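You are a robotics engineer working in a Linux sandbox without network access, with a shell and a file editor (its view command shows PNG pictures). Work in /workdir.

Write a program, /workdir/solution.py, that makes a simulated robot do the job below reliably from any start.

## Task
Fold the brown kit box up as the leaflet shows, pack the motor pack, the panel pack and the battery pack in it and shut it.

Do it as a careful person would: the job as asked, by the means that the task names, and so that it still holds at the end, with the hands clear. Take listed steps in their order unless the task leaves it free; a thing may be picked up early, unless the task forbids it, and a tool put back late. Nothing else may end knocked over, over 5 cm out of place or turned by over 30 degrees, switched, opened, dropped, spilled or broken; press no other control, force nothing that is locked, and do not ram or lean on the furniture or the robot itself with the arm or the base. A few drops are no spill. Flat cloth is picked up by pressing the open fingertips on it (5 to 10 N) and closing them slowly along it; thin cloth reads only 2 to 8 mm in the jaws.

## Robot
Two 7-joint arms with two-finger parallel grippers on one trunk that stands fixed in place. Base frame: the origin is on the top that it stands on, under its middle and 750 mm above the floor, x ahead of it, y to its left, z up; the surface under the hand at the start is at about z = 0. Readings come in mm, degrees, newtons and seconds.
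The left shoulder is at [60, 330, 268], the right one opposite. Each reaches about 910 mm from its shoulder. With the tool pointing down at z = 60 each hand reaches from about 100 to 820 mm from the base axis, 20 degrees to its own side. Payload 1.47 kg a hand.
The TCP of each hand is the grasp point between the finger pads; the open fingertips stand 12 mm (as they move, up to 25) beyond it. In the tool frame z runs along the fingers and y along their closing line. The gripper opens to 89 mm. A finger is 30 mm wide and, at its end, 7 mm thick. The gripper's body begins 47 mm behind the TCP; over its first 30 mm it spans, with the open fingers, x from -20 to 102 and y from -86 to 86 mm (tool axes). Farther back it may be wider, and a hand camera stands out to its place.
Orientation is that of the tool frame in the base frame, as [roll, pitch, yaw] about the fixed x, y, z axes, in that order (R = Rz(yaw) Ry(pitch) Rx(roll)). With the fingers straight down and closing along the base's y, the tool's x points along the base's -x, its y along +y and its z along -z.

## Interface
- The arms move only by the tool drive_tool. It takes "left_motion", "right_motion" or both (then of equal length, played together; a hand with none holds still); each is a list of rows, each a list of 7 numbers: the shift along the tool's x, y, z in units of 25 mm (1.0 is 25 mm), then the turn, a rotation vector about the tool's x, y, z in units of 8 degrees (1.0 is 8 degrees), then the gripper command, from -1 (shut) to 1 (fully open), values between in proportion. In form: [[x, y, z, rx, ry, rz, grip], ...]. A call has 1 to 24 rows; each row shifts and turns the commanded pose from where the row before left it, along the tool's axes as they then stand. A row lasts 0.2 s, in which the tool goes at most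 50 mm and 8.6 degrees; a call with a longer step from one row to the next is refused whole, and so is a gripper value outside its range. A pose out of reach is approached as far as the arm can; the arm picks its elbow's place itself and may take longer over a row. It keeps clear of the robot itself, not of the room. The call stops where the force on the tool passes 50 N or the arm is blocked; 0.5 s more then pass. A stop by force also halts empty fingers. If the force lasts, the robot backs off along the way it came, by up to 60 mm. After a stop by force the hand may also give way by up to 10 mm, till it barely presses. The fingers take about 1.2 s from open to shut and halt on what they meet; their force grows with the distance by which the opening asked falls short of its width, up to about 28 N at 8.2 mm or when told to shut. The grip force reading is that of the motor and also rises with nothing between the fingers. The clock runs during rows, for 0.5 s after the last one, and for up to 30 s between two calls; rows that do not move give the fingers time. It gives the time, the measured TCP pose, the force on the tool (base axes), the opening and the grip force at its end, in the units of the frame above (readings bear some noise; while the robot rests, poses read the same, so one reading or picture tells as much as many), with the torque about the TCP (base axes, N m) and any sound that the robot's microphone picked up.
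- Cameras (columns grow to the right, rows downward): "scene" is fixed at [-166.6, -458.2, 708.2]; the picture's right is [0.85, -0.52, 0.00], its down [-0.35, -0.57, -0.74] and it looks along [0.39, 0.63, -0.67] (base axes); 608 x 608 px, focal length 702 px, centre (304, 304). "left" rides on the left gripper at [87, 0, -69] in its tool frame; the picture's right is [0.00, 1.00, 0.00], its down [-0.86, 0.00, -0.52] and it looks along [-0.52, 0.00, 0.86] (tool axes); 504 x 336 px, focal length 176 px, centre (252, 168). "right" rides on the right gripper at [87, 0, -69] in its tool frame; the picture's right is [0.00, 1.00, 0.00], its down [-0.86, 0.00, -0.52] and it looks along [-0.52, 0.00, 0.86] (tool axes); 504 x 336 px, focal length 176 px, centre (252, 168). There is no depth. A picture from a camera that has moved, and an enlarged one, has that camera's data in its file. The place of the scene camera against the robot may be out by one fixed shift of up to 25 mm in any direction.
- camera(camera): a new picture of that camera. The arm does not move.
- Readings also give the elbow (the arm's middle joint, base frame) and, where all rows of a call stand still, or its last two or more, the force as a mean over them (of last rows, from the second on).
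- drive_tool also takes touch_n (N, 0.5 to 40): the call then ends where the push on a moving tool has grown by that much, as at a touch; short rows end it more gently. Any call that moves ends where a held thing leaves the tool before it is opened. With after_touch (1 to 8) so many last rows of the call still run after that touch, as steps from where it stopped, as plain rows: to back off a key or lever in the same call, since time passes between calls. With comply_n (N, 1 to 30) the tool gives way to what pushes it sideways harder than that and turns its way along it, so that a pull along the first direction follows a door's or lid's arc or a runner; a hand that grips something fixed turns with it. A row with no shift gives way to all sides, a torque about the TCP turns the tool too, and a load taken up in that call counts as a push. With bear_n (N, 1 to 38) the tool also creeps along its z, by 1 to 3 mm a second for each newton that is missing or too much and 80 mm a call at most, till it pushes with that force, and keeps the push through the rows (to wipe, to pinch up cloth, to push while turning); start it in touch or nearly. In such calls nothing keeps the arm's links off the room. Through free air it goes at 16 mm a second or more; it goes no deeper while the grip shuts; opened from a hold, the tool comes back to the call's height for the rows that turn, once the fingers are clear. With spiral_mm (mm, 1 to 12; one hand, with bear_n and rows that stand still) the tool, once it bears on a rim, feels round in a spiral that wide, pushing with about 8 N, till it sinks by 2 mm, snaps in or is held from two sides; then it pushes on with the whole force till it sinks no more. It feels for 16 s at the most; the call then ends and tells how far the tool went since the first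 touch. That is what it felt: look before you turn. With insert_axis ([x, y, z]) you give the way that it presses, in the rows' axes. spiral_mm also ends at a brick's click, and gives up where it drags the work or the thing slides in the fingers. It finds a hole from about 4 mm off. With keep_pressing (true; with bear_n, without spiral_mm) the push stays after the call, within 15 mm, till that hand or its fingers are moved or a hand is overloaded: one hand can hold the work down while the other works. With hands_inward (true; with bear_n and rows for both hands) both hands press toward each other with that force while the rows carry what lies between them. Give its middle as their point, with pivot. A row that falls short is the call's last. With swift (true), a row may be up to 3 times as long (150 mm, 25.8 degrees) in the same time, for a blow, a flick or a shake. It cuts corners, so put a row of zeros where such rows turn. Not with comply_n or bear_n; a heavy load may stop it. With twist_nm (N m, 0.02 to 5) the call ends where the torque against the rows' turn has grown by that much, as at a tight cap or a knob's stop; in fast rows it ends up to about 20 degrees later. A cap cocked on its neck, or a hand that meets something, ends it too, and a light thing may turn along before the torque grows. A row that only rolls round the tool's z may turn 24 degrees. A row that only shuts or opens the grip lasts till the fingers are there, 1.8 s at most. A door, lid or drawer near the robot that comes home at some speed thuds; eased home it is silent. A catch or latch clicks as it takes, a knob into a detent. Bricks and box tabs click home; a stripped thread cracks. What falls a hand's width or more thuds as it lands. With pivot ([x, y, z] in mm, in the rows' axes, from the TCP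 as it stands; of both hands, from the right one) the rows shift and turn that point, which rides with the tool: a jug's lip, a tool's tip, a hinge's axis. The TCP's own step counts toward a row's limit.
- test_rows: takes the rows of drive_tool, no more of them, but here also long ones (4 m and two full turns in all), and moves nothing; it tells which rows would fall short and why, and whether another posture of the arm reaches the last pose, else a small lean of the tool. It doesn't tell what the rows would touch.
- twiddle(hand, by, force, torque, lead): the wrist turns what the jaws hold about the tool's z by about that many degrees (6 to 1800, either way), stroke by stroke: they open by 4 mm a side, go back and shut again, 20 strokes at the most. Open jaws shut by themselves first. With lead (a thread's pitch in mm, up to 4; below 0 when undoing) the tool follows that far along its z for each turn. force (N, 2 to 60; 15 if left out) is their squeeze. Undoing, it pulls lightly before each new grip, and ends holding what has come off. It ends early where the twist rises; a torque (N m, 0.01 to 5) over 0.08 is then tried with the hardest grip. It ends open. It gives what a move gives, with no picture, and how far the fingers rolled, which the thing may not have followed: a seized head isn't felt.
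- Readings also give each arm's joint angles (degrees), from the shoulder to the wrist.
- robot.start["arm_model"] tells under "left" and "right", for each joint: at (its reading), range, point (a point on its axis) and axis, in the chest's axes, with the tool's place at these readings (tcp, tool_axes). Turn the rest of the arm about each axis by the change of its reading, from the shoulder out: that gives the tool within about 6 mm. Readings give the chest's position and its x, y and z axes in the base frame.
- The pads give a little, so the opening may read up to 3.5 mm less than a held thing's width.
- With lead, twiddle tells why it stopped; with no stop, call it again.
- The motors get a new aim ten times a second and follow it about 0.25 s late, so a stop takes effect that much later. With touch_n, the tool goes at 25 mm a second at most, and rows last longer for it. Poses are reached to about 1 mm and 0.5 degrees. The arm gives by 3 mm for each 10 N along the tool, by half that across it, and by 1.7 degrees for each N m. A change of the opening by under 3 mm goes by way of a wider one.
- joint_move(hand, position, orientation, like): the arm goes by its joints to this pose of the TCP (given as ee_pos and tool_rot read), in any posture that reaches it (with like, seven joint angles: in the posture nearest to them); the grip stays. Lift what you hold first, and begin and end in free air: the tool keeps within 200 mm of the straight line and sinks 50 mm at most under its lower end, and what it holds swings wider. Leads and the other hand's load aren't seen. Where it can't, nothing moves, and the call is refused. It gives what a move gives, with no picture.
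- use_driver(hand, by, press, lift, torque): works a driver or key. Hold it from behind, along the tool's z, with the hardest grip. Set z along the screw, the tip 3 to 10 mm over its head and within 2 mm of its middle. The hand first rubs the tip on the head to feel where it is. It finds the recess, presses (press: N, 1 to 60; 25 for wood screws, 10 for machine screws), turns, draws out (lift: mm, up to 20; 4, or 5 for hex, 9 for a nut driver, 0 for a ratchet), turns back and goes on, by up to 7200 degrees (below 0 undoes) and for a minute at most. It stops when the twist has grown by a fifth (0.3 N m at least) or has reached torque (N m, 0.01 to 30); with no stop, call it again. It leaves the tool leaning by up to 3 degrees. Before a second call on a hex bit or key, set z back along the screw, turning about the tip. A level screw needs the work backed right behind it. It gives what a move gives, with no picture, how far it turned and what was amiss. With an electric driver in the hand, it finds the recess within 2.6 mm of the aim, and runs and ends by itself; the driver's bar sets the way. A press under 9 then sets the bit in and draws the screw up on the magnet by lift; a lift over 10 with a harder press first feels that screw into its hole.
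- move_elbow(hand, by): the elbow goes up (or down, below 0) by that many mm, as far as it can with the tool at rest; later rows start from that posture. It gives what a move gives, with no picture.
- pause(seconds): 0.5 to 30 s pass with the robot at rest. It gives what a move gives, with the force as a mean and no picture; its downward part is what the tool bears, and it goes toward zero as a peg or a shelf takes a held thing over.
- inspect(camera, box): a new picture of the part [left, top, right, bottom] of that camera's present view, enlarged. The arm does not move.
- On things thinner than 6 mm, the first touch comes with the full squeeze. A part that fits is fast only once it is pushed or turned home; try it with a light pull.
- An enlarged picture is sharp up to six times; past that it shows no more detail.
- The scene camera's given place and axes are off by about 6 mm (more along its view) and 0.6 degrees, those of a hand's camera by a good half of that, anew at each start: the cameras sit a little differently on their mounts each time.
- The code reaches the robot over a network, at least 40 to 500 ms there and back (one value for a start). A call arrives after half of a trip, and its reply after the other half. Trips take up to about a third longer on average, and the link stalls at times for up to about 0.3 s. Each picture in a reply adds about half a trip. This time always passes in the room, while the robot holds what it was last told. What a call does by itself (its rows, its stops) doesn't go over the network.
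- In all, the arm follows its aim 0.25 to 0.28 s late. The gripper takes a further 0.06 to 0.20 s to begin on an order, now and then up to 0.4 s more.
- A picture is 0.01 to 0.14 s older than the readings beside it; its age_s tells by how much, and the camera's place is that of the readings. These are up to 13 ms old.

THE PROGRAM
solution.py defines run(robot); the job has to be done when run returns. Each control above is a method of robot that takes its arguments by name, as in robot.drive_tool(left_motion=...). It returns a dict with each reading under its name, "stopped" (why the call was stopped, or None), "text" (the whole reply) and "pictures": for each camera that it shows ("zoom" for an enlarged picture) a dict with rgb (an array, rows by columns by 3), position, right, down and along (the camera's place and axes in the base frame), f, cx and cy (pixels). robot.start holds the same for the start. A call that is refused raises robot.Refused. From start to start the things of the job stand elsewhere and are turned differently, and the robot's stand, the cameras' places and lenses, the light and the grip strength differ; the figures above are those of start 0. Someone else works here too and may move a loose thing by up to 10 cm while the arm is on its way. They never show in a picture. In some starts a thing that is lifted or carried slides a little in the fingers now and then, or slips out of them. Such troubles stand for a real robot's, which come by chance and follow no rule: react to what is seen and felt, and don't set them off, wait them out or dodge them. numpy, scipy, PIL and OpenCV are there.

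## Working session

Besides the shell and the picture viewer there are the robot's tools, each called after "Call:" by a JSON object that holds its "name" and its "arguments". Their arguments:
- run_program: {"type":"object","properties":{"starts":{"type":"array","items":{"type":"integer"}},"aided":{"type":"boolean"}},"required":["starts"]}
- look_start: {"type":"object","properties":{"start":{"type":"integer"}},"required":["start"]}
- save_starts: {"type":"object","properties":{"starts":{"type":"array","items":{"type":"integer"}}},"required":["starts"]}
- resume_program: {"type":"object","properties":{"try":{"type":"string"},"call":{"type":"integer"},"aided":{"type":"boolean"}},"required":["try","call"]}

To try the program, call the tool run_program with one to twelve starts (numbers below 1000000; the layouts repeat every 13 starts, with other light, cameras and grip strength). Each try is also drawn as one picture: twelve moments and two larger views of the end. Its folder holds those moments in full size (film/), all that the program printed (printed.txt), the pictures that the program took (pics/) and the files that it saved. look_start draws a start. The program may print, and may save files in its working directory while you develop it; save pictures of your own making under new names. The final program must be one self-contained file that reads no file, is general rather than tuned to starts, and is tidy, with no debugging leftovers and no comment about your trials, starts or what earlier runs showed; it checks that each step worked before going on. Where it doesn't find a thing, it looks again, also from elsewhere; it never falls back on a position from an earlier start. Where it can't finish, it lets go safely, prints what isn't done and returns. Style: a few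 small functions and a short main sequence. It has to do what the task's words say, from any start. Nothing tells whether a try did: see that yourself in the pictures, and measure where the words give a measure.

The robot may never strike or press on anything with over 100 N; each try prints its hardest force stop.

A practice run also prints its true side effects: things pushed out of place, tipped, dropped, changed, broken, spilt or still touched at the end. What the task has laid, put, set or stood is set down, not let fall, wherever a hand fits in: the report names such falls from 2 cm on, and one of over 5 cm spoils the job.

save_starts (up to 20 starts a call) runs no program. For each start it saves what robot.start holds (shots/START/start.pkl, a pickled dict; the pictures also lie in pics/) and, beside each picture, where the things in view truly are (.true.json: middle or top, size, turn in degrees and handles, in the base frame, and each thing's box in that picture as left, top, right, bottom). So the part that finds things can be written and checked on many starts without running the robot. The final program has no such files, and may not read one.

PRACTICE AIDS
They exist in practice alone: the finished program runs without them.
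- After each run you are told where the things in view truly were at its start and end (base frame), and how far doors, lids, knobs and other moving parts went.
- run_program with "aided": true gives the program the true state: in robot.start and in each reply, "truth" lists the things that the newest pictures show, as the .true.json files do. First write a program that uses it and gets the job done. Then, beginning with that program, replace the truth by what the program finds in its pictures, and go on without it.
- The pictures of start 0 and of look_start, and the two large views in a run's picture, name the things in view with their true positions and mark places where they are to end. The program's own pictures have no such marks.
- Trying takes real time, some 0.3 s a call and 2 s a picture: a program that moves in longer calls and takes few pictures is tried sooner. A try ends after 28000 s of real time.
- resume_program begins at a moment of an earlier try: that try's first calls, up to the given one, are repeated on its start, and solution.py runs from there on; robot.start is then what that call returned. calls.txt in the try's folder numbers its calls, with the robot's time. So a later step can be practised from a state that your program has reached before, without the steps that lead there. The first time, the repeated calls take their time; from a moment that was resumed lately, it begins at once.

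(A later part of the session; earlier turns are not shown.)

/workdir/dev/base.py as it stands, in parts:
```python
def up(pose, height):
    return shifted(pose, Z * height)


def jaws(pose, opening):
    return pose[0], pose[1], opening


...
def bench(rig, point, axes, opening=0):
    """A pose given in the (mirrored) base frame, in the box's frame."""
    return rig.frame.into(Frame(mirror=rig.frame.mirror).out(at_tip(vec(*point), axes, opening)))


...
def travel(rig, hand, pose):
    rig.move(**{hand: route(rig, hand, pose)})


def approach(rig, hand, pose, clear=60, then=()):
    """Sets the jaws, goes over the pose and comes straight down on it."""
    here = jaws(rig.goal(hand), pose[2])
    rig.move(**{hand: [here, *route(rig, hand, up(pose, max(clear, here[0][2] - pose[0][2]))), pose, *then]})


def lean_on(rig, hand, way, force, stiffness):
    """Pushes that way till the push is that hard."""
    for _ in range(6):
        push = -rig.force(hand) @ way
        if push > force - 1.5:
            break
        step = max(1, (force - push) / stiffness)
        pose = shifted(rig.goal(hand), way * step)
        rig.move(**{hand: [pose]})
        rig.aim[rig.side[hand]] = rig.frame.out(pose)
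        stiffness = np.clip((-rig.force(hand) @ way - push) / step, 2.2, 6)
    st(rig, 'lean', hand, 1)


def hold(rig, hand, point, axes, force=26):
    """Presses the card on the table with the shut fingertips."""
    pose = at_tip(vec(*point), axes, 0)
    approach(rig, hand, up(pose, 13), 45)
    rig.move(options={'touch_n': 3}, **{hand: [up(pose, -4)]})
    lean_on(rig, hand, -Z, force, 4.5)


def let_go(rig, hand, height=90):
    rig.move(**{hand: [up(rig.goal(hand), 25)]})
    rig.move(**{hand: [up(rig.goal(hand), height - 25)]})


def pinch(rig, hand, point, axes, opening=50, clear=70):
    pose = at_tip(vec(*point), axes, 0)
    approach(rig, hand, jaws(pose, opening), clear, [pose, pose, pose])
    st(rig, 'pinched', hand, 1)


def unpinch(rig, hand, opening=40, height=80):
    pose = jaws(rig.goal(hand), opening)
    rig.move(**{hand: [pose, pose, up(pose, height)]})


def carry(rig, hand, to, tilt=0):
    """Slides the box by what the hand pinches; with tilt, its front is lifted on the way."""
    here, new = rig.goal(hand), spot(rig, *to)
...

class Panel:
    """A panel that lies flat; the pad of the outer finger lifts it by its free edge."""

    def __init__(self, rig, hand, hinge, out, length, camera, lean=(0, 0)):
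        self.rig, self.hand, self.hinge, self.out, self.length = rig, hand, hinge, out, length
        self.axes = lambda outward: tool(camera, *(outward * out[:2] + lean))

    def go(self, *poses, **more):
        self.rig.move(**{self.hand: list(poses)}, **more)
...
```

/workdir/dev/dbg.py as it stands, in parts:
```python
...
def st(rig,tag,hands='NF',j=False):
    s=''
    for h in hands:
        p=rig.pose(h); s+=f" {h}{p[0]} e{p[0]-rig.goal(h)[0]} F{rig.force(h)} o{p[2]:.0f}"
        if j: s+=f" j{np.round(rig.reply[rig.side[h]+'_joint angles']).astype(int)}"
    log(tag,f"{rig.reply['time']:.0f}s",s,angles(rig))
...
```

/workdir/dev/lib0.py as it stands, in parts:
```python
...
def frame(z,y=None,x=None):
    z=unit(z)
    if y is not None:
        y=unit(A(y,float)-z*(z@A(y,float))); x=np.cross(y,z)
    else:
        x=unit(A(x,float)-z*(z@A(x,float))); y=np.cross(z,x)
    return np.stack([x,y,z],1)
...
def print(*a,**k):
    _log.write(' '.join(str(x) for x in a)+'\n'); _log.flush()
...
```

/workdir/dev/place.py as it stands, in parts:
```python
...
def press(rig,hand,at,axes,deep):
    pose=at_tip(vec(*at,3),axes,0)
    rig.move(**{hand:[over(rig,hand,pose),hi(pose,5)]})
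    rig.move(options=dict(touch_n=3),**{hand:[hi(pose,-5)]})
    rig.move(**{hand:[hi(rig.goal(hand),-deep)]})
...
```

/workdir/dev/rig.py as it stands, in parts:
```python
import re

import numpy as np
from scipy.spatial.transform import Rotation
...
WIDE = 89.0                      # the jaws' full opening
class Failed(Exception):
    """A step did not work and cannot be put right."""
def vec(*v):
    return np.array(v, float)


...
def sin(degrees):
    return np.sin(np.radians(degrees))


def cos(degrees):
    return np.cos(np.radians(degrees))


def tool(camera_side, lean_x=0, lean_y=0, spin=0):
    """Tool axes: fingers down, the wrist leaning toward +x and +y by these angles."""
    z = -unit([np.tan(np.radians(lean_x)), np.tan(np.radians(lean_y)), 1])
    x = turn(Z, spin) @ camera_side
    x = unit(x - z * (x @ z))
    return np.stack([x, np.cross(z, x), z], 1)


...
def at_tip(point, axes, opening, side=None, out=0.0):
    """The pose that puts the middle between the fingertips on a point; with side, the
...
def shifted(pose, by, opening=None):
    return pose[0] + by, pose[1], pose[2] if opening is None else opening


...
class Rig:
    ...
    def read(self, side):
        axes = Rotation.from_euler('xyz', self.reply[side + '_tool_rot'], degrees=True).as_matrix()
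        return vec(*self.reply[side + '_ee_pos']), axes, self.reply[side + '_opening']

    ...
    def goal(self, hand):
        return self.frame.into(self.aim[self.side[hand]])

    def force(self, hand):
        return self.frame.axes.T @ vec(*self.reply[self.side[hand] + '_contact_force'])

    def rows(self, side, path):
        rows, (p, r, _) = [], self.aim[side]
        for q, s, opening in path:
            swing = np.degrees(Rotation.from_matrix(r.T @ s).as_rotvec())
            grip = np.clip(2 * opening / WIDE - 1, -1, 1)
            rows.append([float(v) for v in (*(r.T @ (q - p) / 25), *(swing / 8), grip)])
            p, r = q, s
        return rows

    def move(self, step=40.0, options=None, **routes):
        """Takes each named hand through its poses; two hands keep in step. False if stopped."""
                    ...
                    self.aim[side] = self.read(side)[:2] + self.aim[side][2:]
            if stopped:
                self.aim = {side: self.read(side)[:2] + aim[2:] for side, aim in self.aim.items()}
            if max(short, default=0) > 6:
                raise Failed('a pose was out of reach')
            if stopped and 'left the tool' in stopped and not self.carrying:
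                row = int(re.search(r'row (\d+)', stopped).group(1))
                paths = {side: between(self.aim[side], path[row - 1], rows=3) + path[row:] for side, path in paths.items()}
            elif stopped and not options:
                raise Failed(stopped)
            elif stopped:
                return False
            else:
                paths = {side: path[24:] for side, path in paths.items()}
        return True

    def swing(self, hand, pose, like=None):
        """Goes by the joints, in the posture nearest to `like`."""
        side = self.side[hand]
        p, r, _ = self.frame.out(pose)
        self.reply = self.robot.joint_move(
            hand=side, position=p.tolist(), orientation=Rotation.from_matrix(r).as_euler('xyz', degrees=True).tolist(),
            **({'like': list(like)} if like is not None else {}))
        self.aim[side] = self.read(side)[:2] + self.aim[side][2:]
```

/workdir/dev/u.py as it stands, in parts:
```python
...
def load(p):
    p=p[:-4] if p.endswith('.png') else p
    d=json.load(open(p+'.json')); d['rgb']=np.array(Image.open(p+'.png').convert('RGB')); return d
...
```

```bash
cd /workdir; for s in 0 1 3 5 8; do sed -n '/drag_blank done/,/^left/p' runs/055_start$s/log.txt | cut -c1-200; done;  sed -n '/get_ready done/,/drag_blank done/p' runs/055_start{3,8,9}/log.txt | cut -c1-200; sed -n '/get_ready done/,/drag_blank done/p' runs/054_start11/log.txt | cut -c1-200
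```

```text
==== drag_blank done, calls 19
lean 43s  N[-66.4 -45.7  27.6] e[ 0.1 -0.1  8. ] F[ 6.2  8.9 32. ] o0 j[  44  -23   63  168   28   39 -104]  box[0 0 2] 0 t0
table 45s  F[132.6 -10.2  25.1] e[ 1.  -0.2  1.8] F[ 0.2 -2.5  6. ] o45 j[ 54  26  13 120  -2  37 -20]  box[0 0 2] 0 t0
lean 51s  F[119.1  -9.7  25.6] e[9.3 0.3 0.5] F[12.8  0.9  0.1] o47 j[ 56  25  13 121  -3  36 -18]  box[-3 -2  2] 0 t0
  high -0.2 off 4.0 more 14.8
first 52s  F[109.3  -9.7  51.8] e[9.2 0.3 2.1] F[12.1 -1.5  4.5] o47 fs=34 box[-4 -2  2] 0 t0
  off 2.5
released 54s  F[121.4 -10.2  26.3] e[0. 0. 0.] F[-0.3 -0.   0.3] o45 fs=12 box[-4 -2  2] 1 t0
folded 59s  F[59.2 -9.6 48.4] e[9.9 0.4 6.6] F[10.2 -7.  14.5] o26 j[ 55  22  18 122  10  41 -24] fbe=-22 ffe=-22 fs=145 box[-4 -2  2] 0 t0
left 62s  F[ 92.2 -11.  133.6] e[0. 0. 0.] F[ 1.  -0.2 -0.2] o40 fbe=-10 ffe=-10 fs=75 box[-4 -2  2] 0 t0
==== drag_blank done, calls 18
lean 42s  N[-51.6 -64.6  26.8] e[ 0.4 -0.5  8. ] F[ 0.4 11.1 31.6] o0 j[  50  -19   55  168   21   37 -117]  box[0 0 2] 0 t0
table 44s  F[131.2 -10.   25.6] e[-0.4 -0.   2.3] F[ 0.9 -1.1  6.3] o45 j[ 53  19  13 131   1  31  -5]  box[0 0 2] 0 t0
lean 50s  F[120.1  -8.6  25.5] e[ 8.5  1.4 -0.1] F[13.5  1.1  0.6] o47 j[ 55  19  13 131   0  30  -3]  box[-3 -1  2] 1 t0
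  high 0.3 off 3.0 more 13.0
first 51s  F[110.9  -8.6  52.1] e[8.1 1.4 1.9] F[12.  -0.6  3.8] o47 fs=35 box[-4 -1  2] 2 t0
  off 1.9
released 53s  F[124.3  -9.6  27.2] e[0. 0. 0.] F[ 0.4 -0.1  0.2] o45 fs=12 box[-3 -2  2] 2 t0
folded 58s  F[56.7 -9.6 49.6] e[5.8 0.4 7.8] F[ 9.6 -8.1 16.9] o25 j[ 52  17  21 130  14  34  -9] fbe=-27 ffe=-27 fs=147 box[-3 -2  2] 2 t0
left 61s  F[ 92.   -9.7 134.8] e[0. 0. 0.] F[-0.  -0.2 -0.4] o39 fbe=-14 ffe=-14 fs=76 box[-3 -2  2] 2 t0
==== drag_blank done, calls 18
lean 39s  N[-53.9 -60.7  26.9] e[ 0.2 -0.5  6.2] F[ 2.6  9.  27.9] o0 j[  49  -20   57  168   23   37 -114]  box[0 0 2] 0 t0
table 41s  F[132.4  -9.1  25.3] e[0.7 0.9 2. ] F[ 1.1 -2.6  5.3] o45 j[ 53  21  14 128  -1  32  -9]  box[ 0 -1  2] 0 t0
lean 46s  F[118.6  -8.9  26.5] e[8.9 1.1 1.2] F[12.8  1.2 -0.7] o47 j[ 54  21  14 128  -2  32  -6] fs=2 box[-4 -2  2] 1 t0
  high 0.0 off 4.5 more 14.9
first 48s  F[108.7  -8.5  52.2] e[9.2 1.5 2.3] F[12.8 -1.4  4.1] o47 fs=35 box[-5 -2  2] 1 t0
  off 2.7
released 49s  F[122.4 -10.2  26.5] e[0. 0. 0.] F[0.1 0.3 0.4] o45 fs=12 box[-5 -2  2] 1 t0
folded 54s  F[54.9 -8.7 49.4] e[6.3 1.3 7.6] F[ 8.8 -7.  16.5] o25 j[ 52  19  22 128  12  36 -12] fbe=-27 ffe=-27 fs=147 box[-5 -1  2] 1 t0
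left 57s  F[ 90.9  -7.8 135.3] e[0. 0. 0.] F[-0.7 -0.4  0.3] o40 fbe=-12 ffe=-12 fs=75 box[-5 -2  2] 1 t0
==== drag_blank done, calls 17
lean 37s  N[-62.5 -53.7  27.3] e[ 0.7 -0.4  6.3] F[-1.   8.3 25. ] o0 j[  46  -22   60  168   26   38 -108]  box[1 0 2] 0 t0
table 40s  F[131.9  -9.8  25.4] e[0.2 0.2 2.1] F[ 0.5 -2.1  4.7] o45 j[ 54  24  13 123   0  35 -16]  box[1 0 2] 0 t0
lean 46s  F[119.   -9.1  26.5] e[9.4 0.9 1.1] F[14.4  1.4  0.3] o48 j[ 56  23  13 125  -1  34 -13] fs=2 box[-2 -1  2] 1 t0
  high 0.1 off 4.1 more 15.0
first 47s  F[107.8  -9.2  54.1] e[8.1 0.8 4.1] F[12.6  0.2  5.2] o48 fs=38 box[-4 -2  2] 1 t0
  off 3.9
released 49s  F[121.8 -10.2  26.2] e[0. 0. 0.] F[-0.5 -0.2  0.5] o45 fs=11 box[-4 -2  2] 1 t0
folded 54s  F[54.5 -8.8 50.3] e[6.7 1.2 8.5] F[10. -7. 16.] o26 j[ 55  20  18 125  12  39 -19] fbe=-28 ffe=-28 fs=147 box[-4 -2  2] 1 t0
left 57s  F[ 89.6 -11.8 135.8] e[0. 0. 0.] F[-0.  -0.6  0.4] o40 fbe=-12 ffe=-12 fs=76 box[-4 -2  2] 1 t0
==== drag_blank done, calls 10
lean 33s  N[-65.3 -50.7  27.6] e[ 0.2 -0.6  8.1] F[ 4.   9.2 32. ] o0 j[  44  -23   63  168   29   39 -104]  box[ 0 -1  2] -0 t0
table 35s  F[132.9  -9.9  25.3] e[1.2 0.1 2. ] F[ 1.2 -2.   4.3] o45 j[ 52  25  15 122  -4  35 -16]  box[ 0 -1  2] -0 t0
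lean 42s  F[118.6 -10.1  26.3] e[ 9.8 -0.1  1. ] F[14.3  1.8  0. ] o48 j[ 53  24  15 124  -4  34 -13]  box[-4 -2  2] 1 t0
  high 0.0 off 4.5 more 15.8
first 44s  F[108.3  -9.9  52.3] e[9.8 0.1 2.4] F[13.  -0.3  4.5] o48 fs=35 box[-5 -3  2] 1 t0
  off 3.0
released 45s  F[122.  -10.3  25.8] e[0. 0. 0.] F[0.7 0.1 0.2] o45 fs=13 box[-5 -4  2] 1 t0
folded 51s  F[54.9 -9.9 50.2] e[6.7 0.1 8.4] F[ 8.8 -8.4 14.7] o25 j[ 52  21  21 124  10  40 -20] fbe=-25 ffe=-25 fs=146 box[-5 -3  2] 1 t0
left 53s  F[ 89.4 -11.1 135.2] e[0. 0. 0.] F[-0.2 -0.5 -0.2] o40 fbe=-12 ffe=-12 fs=76 box[-5 -4  2] 1 t0
==== get_ready done, calls 3
place [-64.8 -12.7   0. ] -12.0 7.7
lean 16s  F[ 19.2 -19.   27.1] e[-0.   1.5  7.4] F[-1.5 -6.7 16.6] o0 j[ 60  20  14 129  -9  31  92]  box[1 2 2] 0 t0
place [-7.1 -8.1  0. ] -15.0 19.1
lean 24s  F[ 19.4 -18.1  27.1] e[-0.6  2.4  9.1] F[ 1.  -5.7 17.2] o0 j[ 66  20  15 130 -10  31 103]  box[-1  2  2] 0 t0
place [-0.6 -5.3  0. ] -15.0 27.0
==== drag_blank done, calls 18
==== get_ready done, calls 3
place [-43.  -1.   0.] -356.0 8.7
lean 18s  F[ 20.4 -18.8  27.1] e[-0.   0.5  7.5] F[-0.7 -4.5 14.8] o0 j[ 60  20  16 129 -10  32  88]  box[0 1 2] -0 t0
place [-4.6 -4.5  0. ] -354.0 21.1
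==== drag_blank done, calls 10
==== get_ready done, calls 3
place [-87.1  14.1   0. ] -19.0 8.3
lean 18s  F[ 21.1 -19.4  27. ] e[0.9 1.  8.6] F[-3.7 -3.3 15.8] o0 j[ 62  25   9 120  -7  35  57]  box[1 1 2] -0 t0
place [-13.8  -5.8   0. ] -14.0 21.5
lean 27s  F[ 21.1 -18.9  27. ] e[0.2 0.8 5.7] F[-1.  -7.1 15.5] o0 j[ 69  22  10 127  -8  32  71]  box[0 0 2] -0 t0
place [-4.8 -2.9  0. ] -14.0 29.7
==== drag_blank done, calls 18
```

```bash
cd /workdir; sed -n '/near_side done/,/fold_flap done/p' runs/055_start3/log.txt | sed 's/ e\[[^]]*\]//g' | cut -c1-210
```

```text
==== near_side done, calls 68
lean 142s  N[70.1 41.2 28.4] F[-8.7  7.8 32.9] o0 j[ 93 -30 -76 166 -44  38  66] nfe=76 ns=73 fbe=80 ffe=77 fs=76 box[-1  0  2] 0 t0
lean 146s  F[  55.7 -153.3   25.2] F[  0.7 -11.8   7.1] o47 j[  54    9    2  147    7   21 -137] nfe=76 fbe=80 ffe=77 fs=76 box[1 0 2] 0 t0
off -0.20795770751172427 more 8.305968493553024
curled 148s  F[  54.6 -128.5   69.9] F[-2.3 -9.8  6.3] o47 iw=36 nfe=76 fbe=80 ffe=77 fs=76 wt=23 box[1 1 2] 0 t0
released 149s  F[  55.3 -163.7   28.7] F[ 0.3  0.8 -0.7] o44 iw=11 nfe=76 fbe=80 ffe=77 fs=76 wt=5 box[1 1 2] 0 t0
pinched 153s  F[  55.1 -125.1   54.9] F[-0.7 -2.6  3.2] o3 fw=4 iw=65 nfe=76 fbe=80 ffe=77 fs=76 wt=21 box[1 1 2] 0 t0
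up 156s  F[ 55.1 -74.7 103.2] F[ 1.  -4.9 -0.3] o3 fw=85 iw=3 nfe=88 ns=70 fbe=80 ffe=88 fs=73 wt=3 box[1 1 2] -1 t0
back 158s  F[  52.8 -111.2  166.7] F[-0.1 -0.1  1. ] o40 fw=40 iw=22 nfe=76 ns=70 fbe=80 ffe=78 fs=73 wt=8 box[1 1 2] -1 t0
==== front_wall done, calls 84
pinched 166s  N[95.3 33.3 38.9] F[-0.1 -0.5  0.3] o3 j[ 69 -16 -45 167 -26  28 144] fw=37 iw=22 nfe=76 fbe=80 ffe=85 fs=89 wt=8 box[-2  1  2] 0 t0
before 169s  F[ -35.4 -182.    78.4] F[ 0.1 -0.4 -1.1] o0 fw=37 iw=22 nfe=76 fbe=80 ffe=85 fs=90 wt=8 box[0 0 2] 0 t0
up 172s  F[-44.3 -75.4  91. ] F[ 1.4 -2.8  0.9] o20 fw=90 iw=28 nfe=96 ns=69 fbe=80 ffe=90 fs=90 wt=12 box[-1  2  2] -1 t0
astride 174s  F[-81.5 -73.7  64.7] F[ 0.8 -2.8  2.9] o89 fw=90 iw=32 nfe=97 ns=70 fbe=80 ffe=90 fs=90 wt=13 box[0 2 2] -1 t0
side in 176s  F[-73.1 -71.4  70.7] F[-0.1 -1.9  4.1] o66 fw=90 iw=41 nfe=90 ns=90 fbe=80 ffe=90 fs=90 wt=17 box[0 2 2] -1 t0
press 177s  F[-70.8 -65.   68.4] F[-2.8 -6.5 13.1] o64 fw=90 iw=53 nbe=-12 nfe=90 ns=90 fbe=80 ffe=90 fs=90 wt=36 box[0 3 2] -1 t0
==== roll_wall done, calls 93
   ! 95 stopped in row 9 (right hand): the held thing left the tool; the commanded pose is now the measured one
roll 187s  N[ 54.6 -56.1  44.1] F[0.2 0.3 3.3] o38 F[-71.6 -69.7  65.9] F[-1.  -0.2  0.5] o63 fw=89 iw=55 nbe=-12 nfe=90 ns=89 fbe=80 ffe=91 fs=88 wt=82 box[ 0 -1  2] 0 t0
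deep 191s  N[ 55.3 -66.7  33.2] F[0.5 2.3 2.1] o20 F[-71.  -69.4  68.7] F[-0.9 -0.7  0.9] o62 fw=89 iw=84 nbe=-12 nfe=90 ns=89 fbe=80 ffe=90 fs=89 wt=82 box[ 1 -3  2] 0 t0
squeezed 193s  N[ 55.9 -66.9  34.3] F[ 0.1 -0.8 -0.3] o9 F[-70.7 -69.5  69. ] F[ 0.   0.5 -0.8] o62 fw=90 iw=109 nbe=-12 nfe=90 ns=89 fbe=80 ffe=90 fs=88 wt=71 box[0 1 4] 1 t0
loose 194s  N[ 55.1 -67.8  33. ] F[-0.1  0.8 -0.4] o11 F[-70.6 -69.4  69.1] F[-0.5  0.  -0.5] o62 fw=90 iw=106 nbe=-12 nfe=90 ns=89 fbe=80 ffe=90 fs=88 wt=73 box[1 0 2] 0 t0
   ! 101 heard: click, click
lean 197s  F[-68.  -66.8  60.5] F[ 0.8 -8.8 27.2] o68 j[ 59   7  23 141 -29  32  11] fw=91 iw=92 nbe=-12 nfe=90 ns=90 fbe=80 ffe=90 fs=89 wt=87 box[1 0 2] 0 t0
free 199s  N[ 51.8 -66.3 113.4] F[0.5 0.5 0.7] o30 F[-67.8 -66.5  60.3] F[ 0.6 -9.  26. ] o68 fw=90 iw=91 nbe=-12 nfe=90 ns=90 fbe=80 ffe=90 fs=89 wt=88 box[1 1 2] 0 t0
==== lock_tabs done, calls 104
behind 203s  N[ 90.5 105.2  39.4] F[-0.  -0.2  0.2] o44 j[ 76 -64 -80 169 -75  67 -21] fw=90 iw=91 nfe=90 ns=90 fbe=80 ffe=90 fs=89 wt=88 box[0 0 2] 0 t0
squeezed 206s  N[94.4 47.  37.4] F[-1.3  7.4  4.8] o8 j[ 95 -59 -83 164 -74  63  -8] fw=90 iw=91 nbe=-14 nfe=90 ns=90 fbe=172 ffe=90 fs=89 wt=88 box[0 0 2] 0 t0
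left 210s  N[ 86.9 104.8  96.2] F[ 0.  -0.7 -0.9] o44 fw=90 iw=91 nfe=90 ns=90 fbe=92 ffe=90 fs=89 wt=88 box[0 0 2] 0 t0
pinched 214s  N[96.8 25.3 39.3] F[ 1.3  1.2 -0.8] o3 j[101 -51 -83 162 -69  56  -6] fw=90 iw=91 nbe=-15 nfe=90 ns=90 fbe=92 ffe=90 fs=89 wt=88 box[0 0 2] 0 t0
   ! 109 stopped in row 1 (right hand): the held thing left the tool; the commanded pose is now the measured one
carried 222s  N[95.8 24.9 39.6] F[-0.3 -0.5  0.5] o3 j[132 -47 -91 151 -66  53   5] fw=89 iw=91 nbe=-12 nfe=90 ns=90 fbe=92 ffe=90 fs=90 wt=88 box[-1  0  2] 0 t0
beside 227s  F[-107.4   93.4   39.9] F[-1.4  0.   0.1] o0 j[ 63  18  22 136 -20  16  12] fw=89 iw=91 nbe=14 ns=90 fbe=92 ffe=90 fs=90 wt=88 box[0 0 2] 0 t0
ear in 230s  F[-71.1  49.8  39.6] F[0.3 0.2 0.8] o0 j[ 56  16  26 134 -13  32   3] fw=89 iw=91 nbe=155 nfe=90 ns=90 fbe=92 ffe=90 fs=90 wt=88 box[-1 -1  2] 1 t0
ear out 233s  F[-73.7 101.6  94.9] F[0.2 0.4 0.5] o0 fw=89 iw=91 nbe=79 ns=90 fbe=92 ffe=90 fs=90 wt=88 box[-1 -1  2] 0 t0
behind 235s  F[-88.5 103.   36. ] F[0.1 0.6 0.4] o44 j[ 60  21  24 130 -19  24  10] fw=89 iw=91 nbe=79 ns=90 fbe=92 ffe=90 fs=90 wt=88 box[-1 -1  2] 0 t0
squeezed 238s  F[-94.8  44.   40.7] F[-0.7  5.5  0.3] o7 j[ 55  12  29 144 -14  18   4] fw=89 iw=91 nbe=172 nfe=90 ns=90 fbe=92 ffe=90 fs=90 wt=88 box[ 1 -4  2] 1 t0
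left 243s  F[-87.9 101.8 100.2] F[-0.1  0.7  0. ] o44 fw=89 iw=91 nbe=95 ns=90 fbe=92 ffe=90 fs=90 wt=88 box[-1 -1  2] 0 t0
carried 247s  N[96.3 23.4 43.1] F[-0.4  1.8  8.7] o3 j[152 -47 -97 141 -64  53  12] bw=2 fw=89 iw=91 nbe=95 ns=90 fbe=92 ffe=90 fs=90 wt=88 box[ 0 -3  7] 0 t3
==== back_ears done, calls 122
lean 257s  N[ 62.4 185.2  28.3] F[-10.5   6.2  28.6] o0 j[103 -34 -77 166 -49  41  74] bw=2 iw=91 nbe=95 nfe=90 ns=90 fbe=92 wt=88 box[0 0 7] 0 t3
table 260s  F[-118.7  184.7   28.7] F[ 0.4 -2.7  4.1] o45 j[ 62  22  26 133 -50  17  41] bw=2 nbe=95 ns=90 fbe=92 ffe=90 fs=90 box[ 0 -1  7] 0 t3
lean 267s  F[-105.   183.1   28.5] F[-13.2  -1.3   0.8] o47 j[ 59  22  27 134 -48  16  37] bw=2 nbe=95 ns=90 lid=2 fbe=92 ffe=90 fs=90 box[ 6 -2  7] 0 t3
  high 4.2 off 5.1 more 17.7
first 269s  F[-94.3 183.1  50.3] F[-14.5  -2.7   5.8] o47 bw=2 nbe=94 nlw=34 ns=90 lid=2 fbe=92 ffe=90 fs=90 box[ 8 -2  7] 0 t3
  off 4.6
released 271s  F[-106.7  182.9   29. ] F[-0.3 -0.1  1.1] o45 bw=2 nbe=94 nlw=14 ns=90 lid=2 fbe=92 ffe=90 fs=90 box[ 8 -2  7] 0 t3
folded 277s  F[-51.9 186.   36. ] F[-6.2 -4.6 11.5] o25 j[ 61  20  22 132 -59  22  43] bw=2 nbe=94 nlw=172 ns=90 lid=2 fbe=92 ffe=90 fs=90 box[ 8 -2  7] 0 t3
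lean 277s  F[-51.9 186.   36. ] F[-6.2 -4.6 11.5] o25 j[ 61  20  22 132 -59  22  43] bw=2 nbe=94 nlw=172 ns=90 lid=2 fbe=92 ffe=90 fs=90 box[ 8 -2  7] 0 t3
left 280s  F[-81.4 184.5 125.6] F[ 0.6 -0.4 -0.2] o40 bw=2 nbe=94 nlw=93 ns=90 lid=2 fbe=92 ffe=90 fs=90 box[ 8 -2  7] 0 t3
==== near_wing done, calls 140
lean 290s  F[-56.7 186.9  27.8] F[  1.1 -11.1  24.7] o0 j[ 49  29  35 121 -34  39 -71] bw=2 nbe=94 nfe=90 nlw=93 ns=90 lid=2 fbe=91 fs=90 box[-1  1  7] 0 t3
table 294s  N[119.8 188.9  25.2] F[0.8 1.5 3.7] o45 j[113 -59 -91 155 -71  62  -8] bw=2 nbe=94 nfe=90 nlw=93 ns=90 lid=2 fbe=91 fs=90 box[-1  1  7] 0 t3
lean 300s  N[104.9 190.3  26.5] F[14.3  0.3  1. ] o47 j[111 -58 -89 158 -72  62  -6] nbe=94 nfe=90 nlw=93 ns=90 lid=2 fbe=91 flw=2 fs=90 box[-5  3  7] 0 t3
  high -0.1 off 5.2 more 14.8
first 302s  N[ 94.8 190.4  48.1] F[11.6  1.9  5. ] o47 nbe=94 nfe=90 nlw=93 ns=90 lid=2 fbe=91 flw=36 fs=90 box[-8  3  7] 0 t3
  off 4.0
released 303s  N[107.3 190.   25.7] F[0.7 1.4 4.3] o45 nbe=94 nfe=90 nlw=93 ns=90 lid=2 fbe=91 flw=13 fs=90 box[-8  3  7] 0 t3
folded 309s  N[ 51.2 190.2  34.3] F[3.  1.5 7.9] o24 j[110 -62 -87 160 -61  66  -8] nbe=94 nfe=90 nlw=93 ns=90 lid=2 fbe=91 flw=172 fs=90 box[-8  4  7] 0 t3
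lean 310s  N[ 52.3 190.3  33.4] F[ 4.5  2.3 10.2] o24 j[110 -61 -88 160 -62  65  -8] nbe=94 nfe=90 nlw=93 ns=90 lid=2 fbe=91 flw=172 fs=90 box[-8  4  7] 0 t3
left 313s  N[ 80.5 192.  126.6] F[-0.4 -0.5  0.3] o39 nbe=94 nfe=90 nlw=93 ns=90 lid=2 fbe=91 flw=94 fs=90 box[-8  4  7] 0 t3
==== far_wing done, calls 159
N over 316s  N[ 73.9 298.3 143.3] F[-0.3  0.2  0.2] o44 j[ 64 -64 -48 164 -36  82  50] nbe=94 nfe=90 nlw=93 ns=90 lid=2 fbe=91 flw=94 fs=90 box[0 0 7] 0 t3
lean 328s  F[ 40.1 128.3  26.7] F[ -4.8 -11.8  25.3] o0 j[ 53  17  16 137  -6  19  74] iw=91 nbe=94 nlw=93 ns=90 lid=2 fbe=91 ffe=90 flw=94 fs=89 box[0 0 7] 0 t3
table 330s  N[ 56.8 278.4  27.3] F[-2.9  1.8 10.3] o45 j[ 66 -48 -74 175 -56  52  51] iw=91 nbe=94 nlw=93 ns=90 lid=2 fbe=91 ffe=90 flw=94 fs=89 box[0 0 7] 0 t3
lean 333s  N[ 56.3 268.8  27.3] F[-1.1 14.5  3. ] o48 j[ 70 -47 -74 174 -55  50  54] iw=91 nbe=94 nlw=93 ns=90 lid=2 fbe=91 ffe=90 flw=94 fs=89 box[0 0 7] 0 t3
  high 2.4 off 1.8 more 7.0
first 334s  N[ 56.5 262.6  48.7] F[-0.3 13.5  3.4] o47 iw=91 nbe=94 nlw=93 ns=90 lid=2 lf=32 fbe=91 ffe=90 flw=94 fs=89 box[0 0 7] 0 t3
  off 0.1
released 336s  N[ 56.6 274.7  27.7] F[1.3 0.6 2.4] o46 iw=91 nbe=94 nlw=93 ns=90 lid=2 lf=12 fbe=91 ffe=90 flw=94 fs=89 box[0 0 7] 0 t3
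variant 125
folded 341s  N[ 56.2 230.1  52.9] F[-0.1  4.6 -0.3] o25 j[ 68 -56 -73 176 -51  50  50] iw=91 nbe=94 nlw=93 ns=90 lid=2 lf=127 fbe=91 ffe=90 flw=94 fs=89 box[0 0 7] 0 t3
left 343s  N[ 54.4 247.1 126.4] F[0.5 0.5 0.3] o40 iw=91 nbe=94 nlw=93 ns=90 lid=2 lf=65 fbe=91 ffe=90 flw=94 fs=89 box[0 0 7] 0 t3
==== fold_flap done, calls 174
```

```bash
cd /workdir; cat > dev/lay.py <<'E'
import json,glob,numpy as np,cv2,pickle
from PIL import Image,ImageDraw
W=Image.new('RGB',(5*330,3*470),'white')
sizes=set()
for s in range(13):
    T={}
    for f in glob.glob(f'shots/{s}/pics/*.true.json'):
        d=json.load(open(f)); d=d if isinstance(d,list) else d.get('things',d)
        for t in d: T[t['name']]=t
    b=T['brown kit box']; m=1 if np.cos(np.radians(b['yaw']))>0 else -1
    im=Image.new('RGB',(330,470),'white'); D=ImageDraw.Draw(im); k=.36
    P=lambda x,y:(110+x*k,210-m*y*k)
    out=[]
    for n,t in T.items():
        if 'size' not in t or 'centre' not in t: continue
        c=t['centre']; a=np.radians(t.get('yaw',0)); w,h=t['size'][0]/2,t['size'][1]/2
        if 'kit box' in n or 'pack' in n: sizes.add((n,tuple(t['size'])))
        pts=[P(c[0]+u*np.cos(a)-v*np.sin(a),c[1]+u*np.sin(a)+v*np.cos(a)) for u,v in((-w,-h),(w,-h),(w,h),(-w,h))]
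        col={'mot':'red','pan':'blue','bat':'green','pac':'orange','bro':'brown'}.get(n[:3],'gray')
        D.polygon(pts,outline=col)
        if col=='gray': D.text(P(*c[:2]),n[:12],fill='gray')
        if 'pack' in n: out.append(f"{n[:3]}({c[0]:.0f},{m*c[1]:.0f},{m*t['yaw']:.0f})")
    for x,y,r in((0,0,50),(60,330,63),(60,-330,63)):
        u,v=P(x,y); D.ellipse((u-r*k,v-r*k,u+r*k,v+r*k),outline='black')
    D.rectangle((*P(172-98,m*(-20+72)),*P(172+98,m*(-20-72))),outline='magenta')
    D.text((3,3),str(s),fill='black'); W.paste(im,((s%5)*330,(s//5)*470))
    print(s,m,' '.join(sorted(out)),[n for n in T if 'kit box' not in n and 'pack' not in n])
W.save('/tmp/m.png'); print(sorted(sizes))
E
python3 dev/lay.py | cut -c1-900
```

```text
0 1 mot(318,-121,127) pac(252,-162,122) pan(252,-162,118) ['box leaflet']
1 1 bat(223,-200,25) mot(270,-349,22) pac(247,-274,17) pan(247,-274,13) ['box leaflet']
2 1 bat(215,-490,-49) mot(84,-575,-52) pac(149,-532,-57) pan(149,-532,-61) ['box leaflet', 'yellow t-shirt', 'blue tray']
3 1 bat(342,-111,-60) mot(197,-169,-63) pac(270,-140,-68) pan(270,-140,-72) ['box leaflet']
4 1 bat(62,-521,109) mot(215,-491,106) pac(138,-506,101) pan(138,-506,97) ['box leaflet', 'yellow t-shirt', 'blue tray']
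5 1 bat(40,-186,92) mot(196,-201,89) pac(118,-193,84) pan(118,-193,80) ['box leaflet']
6 -1 bat(62,-629,-54) mot(173,-520,-51) pac(117,-574,-46) pan(117,-574,-42) ['yellow t-shirt', 'blue tray']
7 -1 bat(62,-164,-108) mot(216,-192,-105) pan(139,-178,-96) []
8 -1 bat(191,-114,175) mot(200,-269,178) pac(195,-191,-177) pan(195,-191,-173) []
9 -1 bat(55,-197,-97) mot(211,-194,-94) pac(133,-195,-89) pan(133,-195,-85) []
10 -1 bat(171,-228,-2) mot(155,-72,1) pac(163,-150,6) pan(163,-150,10) []
11 1 bat(245,-163,-75) mot(90,-182,-78) pac(167,-173,-83) pan(167,-173,-87) ['box leaflet']
12 1 bat(242,-502,69) mot(378,-578,66) pac(310,-540,61) pan(310,-540,57) ['box leaflet', 'yellow t-shirt', 'blue tray']
[('battery pack', (56.0, 33.0, 19.0)), ('brown kit box', (193.0, 143.0, 3.0)), ('motor pack', (62.0, 40.0, 28.0)), ('pack board', (130.0, 240.0, 8.0)), ('panel pack', (74.0, 52.0, 18.0))]
```

View /tmp/m.png

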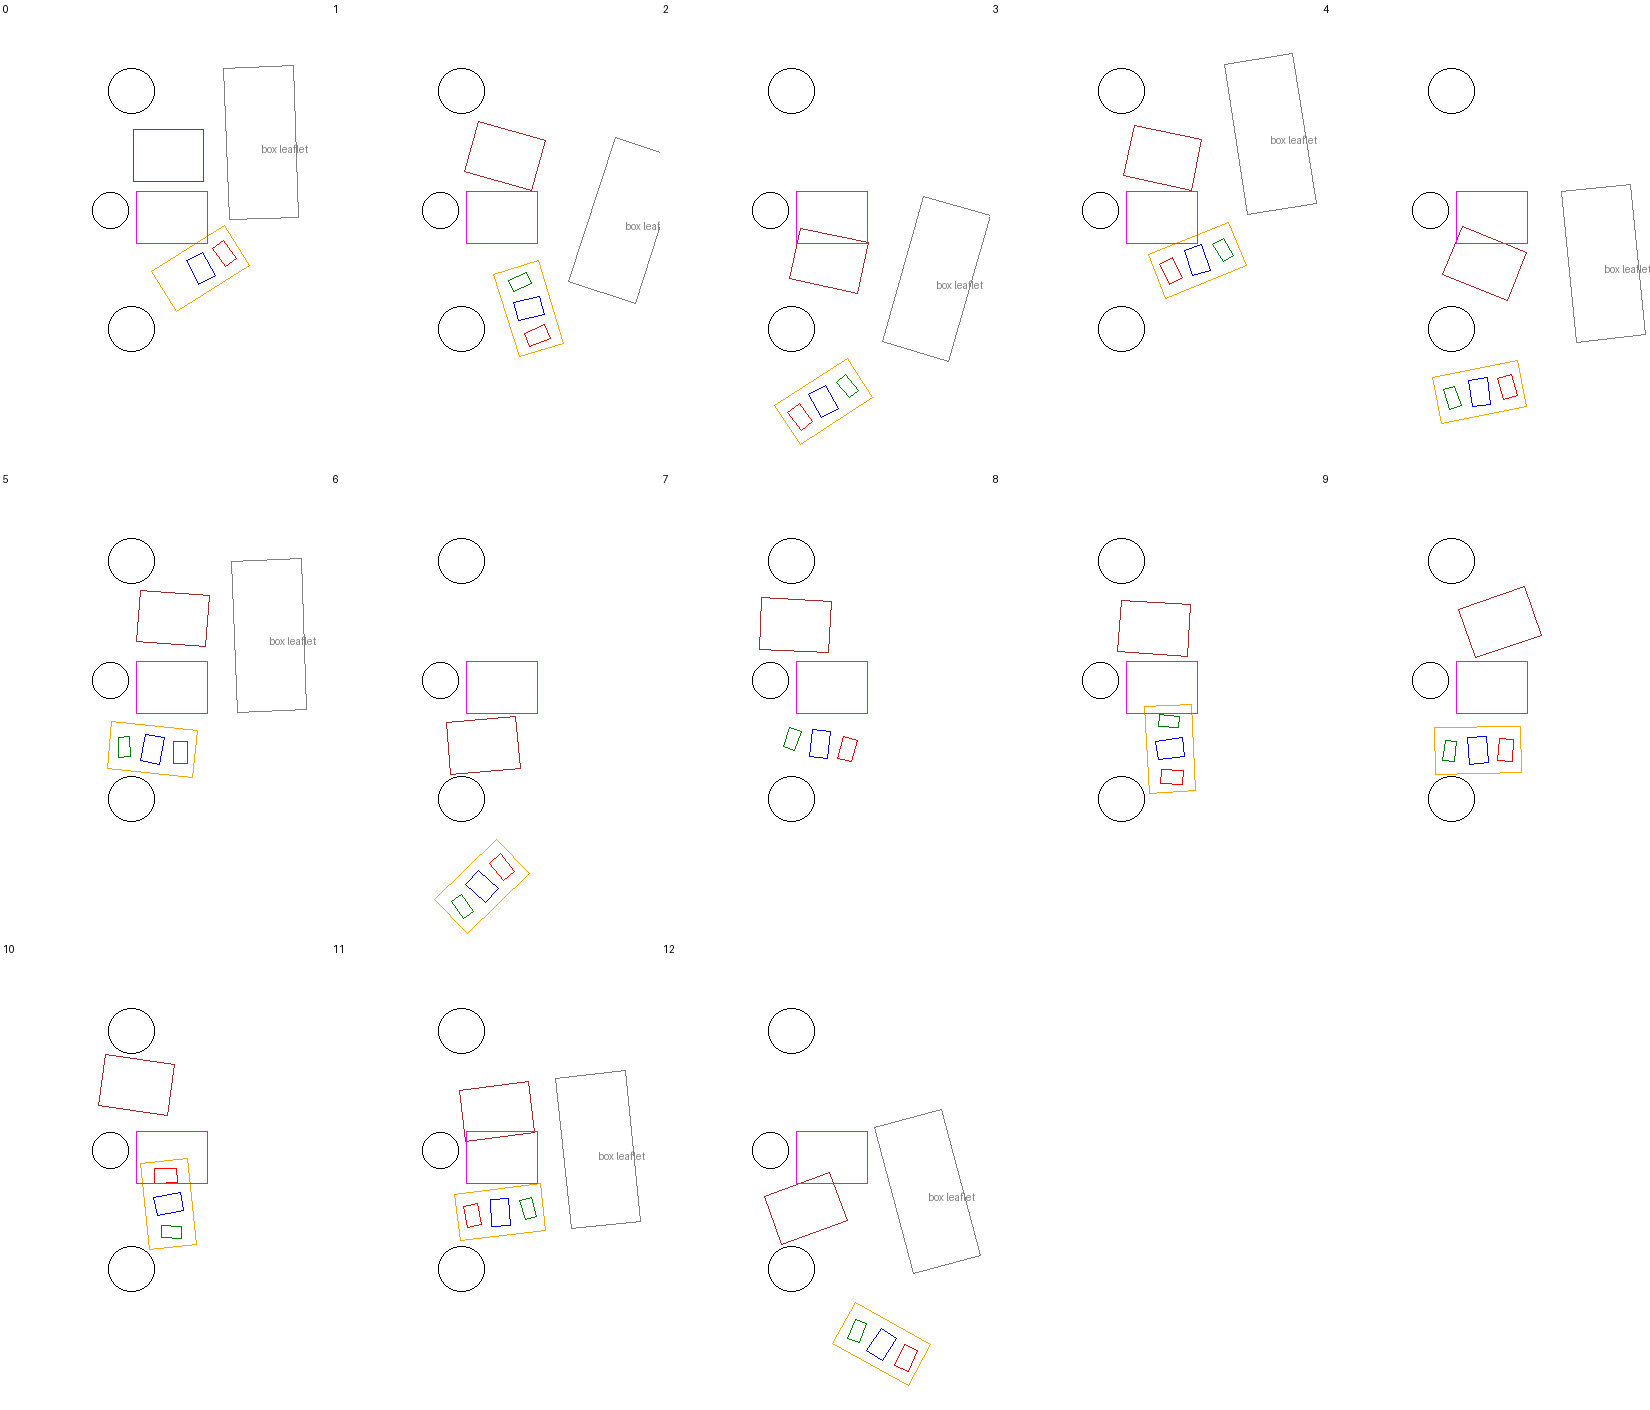

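```bash
cd /workdir; python3 - <<'E'
import json,glob
for s in (0,2,12):
  for f in glob.glob(f'shots/{s}/pics/*scene.true.json'):
    d=json.load(open(f)); d=d if isinstance(d,list) else d.get('things',d)
    for t in d:
        if 'leaflet' in t['name'] or (s==0 and ('right' in t['name'] or t['name']=='brown kit box')): print(s,t)
from PIL import Image
W=Image.new('RGB',(608*3,608))
for i,s in enumerate((0,2,12)): W.paste(Image.open(glob.glob(f'shots/{s}/pics/*scene.png')[0]),(608*i,0))
W.save('/tmp/m.png')
E
cat shots/0/pics/000_left.json
```

```text
0 {'name': 'brown kit box', 'centre': [163.0, 152.0, 2.0], 'size': [193.0, 143.0, 3.0], 'yaw': 0.0, 'tilt': 0, 'foot_top_z': [0.0, 3.0], 'box': [184, 290, 356, 390]}
0 {'name': 'box leaflet', 'centre': [420.0, 187.0, 133.0], 'size': [420.0, 193.0, 265.0], 'yaw': -88.0, 'tilt': 0, 'foot_top_z': [0.0, 265.0], 'box': [278, 50, 575, 377]}
0 {'name': 'brown kit box right front ear', 'centre': [284.0, 56.0, 2.0], 'handles': [[280.0, 33.0, 2.0]], 'moves': 'turns', 'axis': [-1.0, -0.01, 0.0], 'pivot': [285.0, 85.0, 2.0], 'now': -0.0, 'shut_open': [90.0, 0.0], 'box': [357, 334, 402, 373]}
0 {'name': 'brown kit box right side', 'centre': [284.0, 153.0, 2.0], 'moves': 'turns', 'axis': [0.01, -1.0, 0.0], 'pivot': [259.0, 153.0, 2.0], 'now': 0.0, 'shut_open': [90.0, 0.0], 'box': [303, 280, 383, 346]}
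0 {'name': 'brown kit box right back ear', 'centre': [283.0, 248.0, 2.0], 'handles': [[278.0, 269.0, 2.0]], 'moves': 'turns', 'axis': [1.0, 0.01, 0.0], 'pivot': [284.0, 221.0, 2.0], 'now': 0.0, 'shut_open': [90.0, 0.0], 'box': [286, 263, 328, 290]}
0 {'name': 'brown kit box right lid wing', 'centre': [272.0, 342.0, 2.0], 'handles': [[286.0, 354.0, 2.0]], 'moves': 'turns', 'axis': [0.01, -1.0, 0.0], 'pivot': [254.0, 339.0, 2.0], 'now': 0.0, 'shut_open': [90.0, 0.0], 'box': [244, 230, 289, 272]}
2 {'name': 'box leaflet', 'centre': [462.0, -191.0, 133.0], 'size': [420.0, 193.0, 265.0], 'yaw': -106.0, 'tilt': 0, 'foot_top_z': [0.0, 265.0], 'box': [0, 0, 294, 288]}
12 {'name': 'box leaflet', 'centre': [438.0, -115.0, 133.0], 'size': [420.0, 193.0, 265.0], 'yaw': -75.0, 'tilt': 0, 'foot_top_z': [0.0, 265.0], 'box': [0, 80, 232, 364]}
{"position": [518.4, 202.2, 307.1], "right": [-0.0011, 1.0, -0.0012], "down": [0.8555, 0.0015, 0.5177], "along": [0.5178, -0.0005, -0.8555], "f": 175.7, "cx": 252.0, "cy": 168.0, "age_s": 0.092}
```

View /tmp/m.png

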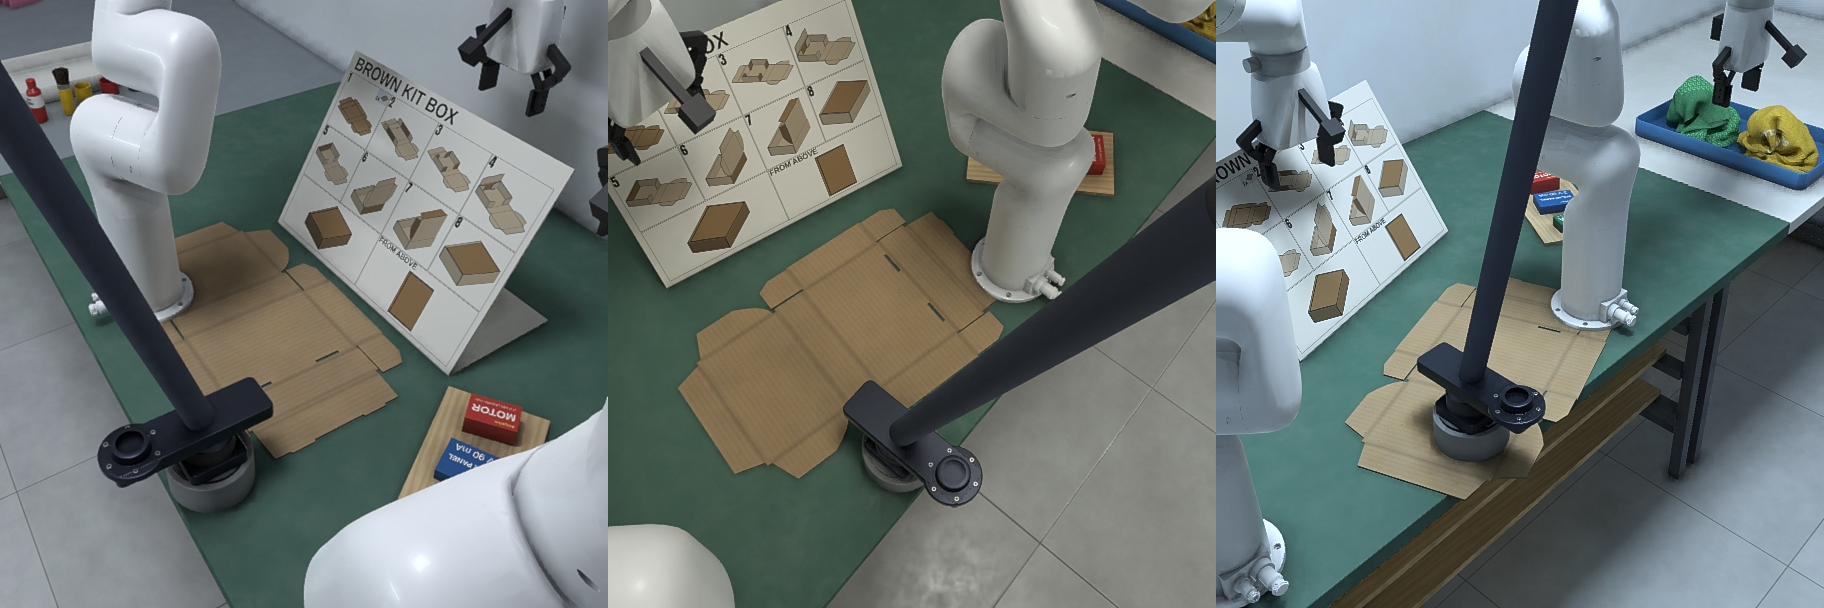

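```bash
cd /workdir; mkdir -p dev/old && cp dev/{rig,dbg,base,tray,lid,r}.py dev/old/
python3 - <<'E'
import re
s=open('dev/base.py').read()
a=s.index('def lean_on'); b=s.index('class Panel')
new='''def lean_on(rig, hand, way, force, stiffness):
    """Pushes that way till the push is that hard."""
    for _ in range(7):
        push = -rig.force(hand) @ way
        if push > force - 1.5:
            st(rig, 'lean', hand, 1)
            return
        step = max(1, (force - push) / stiffness)
        rig.press(hand, way * step)
        stiffness = np.clip((-rig.force(hand) @ way - push) / step, 2.2, 6)
    if -rig.force(hand) @ way < force / 2:
        raise Failed('the card gives way')


def hold(rig, hand, point, axes, force=23, against=0 * Z):
    """Presses the card down with the shut fingertips, braced against a coming push."""
    pose = at_tip(vec(*point), axes, 0)
    approach(rig, hand, up(pose, 13), 45)
    if rig.move(options={'touch_n': 3}, **{hand: [up(pose, -6)]}):
        raise Failed('there is nothing to hold down')
    for _ in range(7):
        wrong = rig.force(hand) - force * (Z + 0.3 * against)
        if abs(wrong).max() < 2.5:
            break
        rig.press(hand, wrong / vec(2.8, 2.8, 4.5))
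    st(rig, 'hold', hand, 1)


def let_go(rig, hand, height=90):
    """Takes the load off without dragging the card, and rises."""
    here = jaws(rig.pose(hand), rig.goal(hand)[2])
    rig.move(**{hand: [here, up(here, 3), up(here, 25), up(here, height)]})


def pinch(rig, hand, point, axes, opening=50, clear=70):
    pose = at_tip(vec(*point), axes, 0)
    approach(rig, hand, jaws(pose, opening), clear, [pose, pose, pose])
    st(rig, 'pinched', hand, 1)
    check_card(rig, hand)


def check_card(rig, hand, layers=1):
    if not 3 * layers - 2 < rig.pose(hand)[2] < 3 * layers + 5:
        raise Failed('the jaws missed the card')


def unpinch(rig, hand, opening=40, height=80):
    pose = jaws(rig.goal(hand), opening)
    rig.move(**{hand: [pose, pose, up(pose, height)]})


def go_home(rig):
    """N out of the way; F over the box, where its camera sees all of it."""
    homes = {'N': (bench(rig, PARK, tool(X), WIDE), PARK_JOINTS),
             'F': (bench(rig, (np.clip(rig.frame.origin[0], 130, 190), 70, 220), tool(Y, 0, -18), WIDE), LOOK_JOINTS)}
    for hand, (home, joints) in homes.items():
        here = rig.goal(hand)
        if np.linalg.norm(here[0] - home[0]) > 20 or abs(here[1] - home[1]).max() > 0.2:
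            here = up(here, max(0, home[0][2] - here[0][2]))
            rig.move(**{hand: [here]})
            travel(rig, hand, home)
        st(rig, 'home', hand, 1)
        if abs(rig.joints(hand) - joints).max() > 30:
            rig.swing(hand, home, joints)
            st(rig, 'reset', hand, 1)


def make_room(rig):
    travel(rig, 'F', bench(rig, (240, -130, 220), tool(Y), 45))


def back_off(rig):
    """Eases off whatever the hands hold or press, and lifts them clear."""
    rig.carrying = False
    for hand in 'NF':
        here = rig.pose(hand)
        if here[0][2] < 200:
            loose = jaws(here, min(WIDE, here[2] + 12))
            for pose in (loose, shifted(loose, -20 * here[1][:, 2]), shifted(loose, -80 * here[1][:, 2])):
                with suppress(Failed):
                    rig.move(step=10, **{hand: [pose, pose]})


'''
s=s[:a]+new+s[b:]
s='''PARK, PARK_JOINTS = (290, 330, 330), (60, -50, -40, 130, -30, 90, 45)
LOOK_JOINTS = (62, -5, 12, 125, -5, 45, -10)


'''+s
open('dev/base.py','w').write(s)
s=open('dev/rig.py').read()
s=s.replace('import re\n','import re\nfrom contextlib import suppress\n')
s=s.replace('''    def rows(self''','''    def joints(self, hand):
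        return vec(*self.reply[self.side[hand] + '_joint angles'])

    def rows(self''')
s=s.replace('''    def swing(self''','''    def press(self, hand, by):
        """Shifts the aim of a hand that is in touch with something."""
        pose = shifted(self.goal(hand), by)
        self.move(**{hand: [pose]})
        self.aim[self.side[hand]] = self.frame.out(pose)

    def swing(self''')
s=s.replace('''            elif stopped and not options:''','''            elif stopped and (not options or 'touch' not in stopped):''')
open('dev/rig.py','w').write(s)
E
grep -h 'stopped' runs/055_start3/log.txt | sed 's/^ *! [0-9]* //; s/row [0-9]*//' | sort | uniq -c
```

```text
      1 keys ['stopped', 'text', 'time', 'left_ee_pos', 'left_tool_rot', 'left_contact_force', 'left_ft_torque', 'left_opening', 'left_gripper_force', 'left_joint angles', 'left_elbow', 'right_ee_pos', 'right_tool_rot', 'right_contact_force', 'right_ft_torque', 'right_opening', 'right_gripper_force', 'right_joint angles', 'right_elbow', "left joints allow a turn about the tool's z of", "right joints allow a turn about the tool's z of", 'chest position', 'chest axes', 'truth', 'pictures'] []
      2 stopped in  (left hand): the held thing left the tool; the commanded pose is now the measured one
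      2 stopped in  (right hand): the held thing left the tool; the commanded pose is now the measured one
```

```bash
cd /workdir; grep -h -i 'touch' runs/055_start3/log.txt runs/055_start3/calls.txt | head -5 | cut -c1-250; grep -rh -i 'touch' runs/0[0-2]*/log.txt runs/0[0-2]*/printed.txt 2>/dev/null | grep -i stop | cut -c1-200 | sort | uniq -c | sort -rn | head -5
```

```text
(no output)
```

```bash
cd /workdir; grep -rh 'as much' runs/*/log.txt runs/*/printed.txt runs/*/calls.txt 2>/dev/null | cut -c1-250 | head -3; tail -3 runs/055_start3/calls.txt | cut -c1-200
```

```text
  stopped: stopped in row 6 (left hand): the force on the tool changed by as much as was asked; the commanded pose now lies on the row's line, as far along as the tool got
   ! stopped in row 1 (right hand): the force on the tool changed by as much as was asked; the commanded pose now lies on the row's line, as far along as the tool got
   ! stopped in row 1 (right hand): the force on the tool changed by as much as was asked; the commanded pose now lies on the row's line, as far along as the tool got
235 482.0 s drive_tool
236 492.6 s pause
237 492.8 s inspect
```

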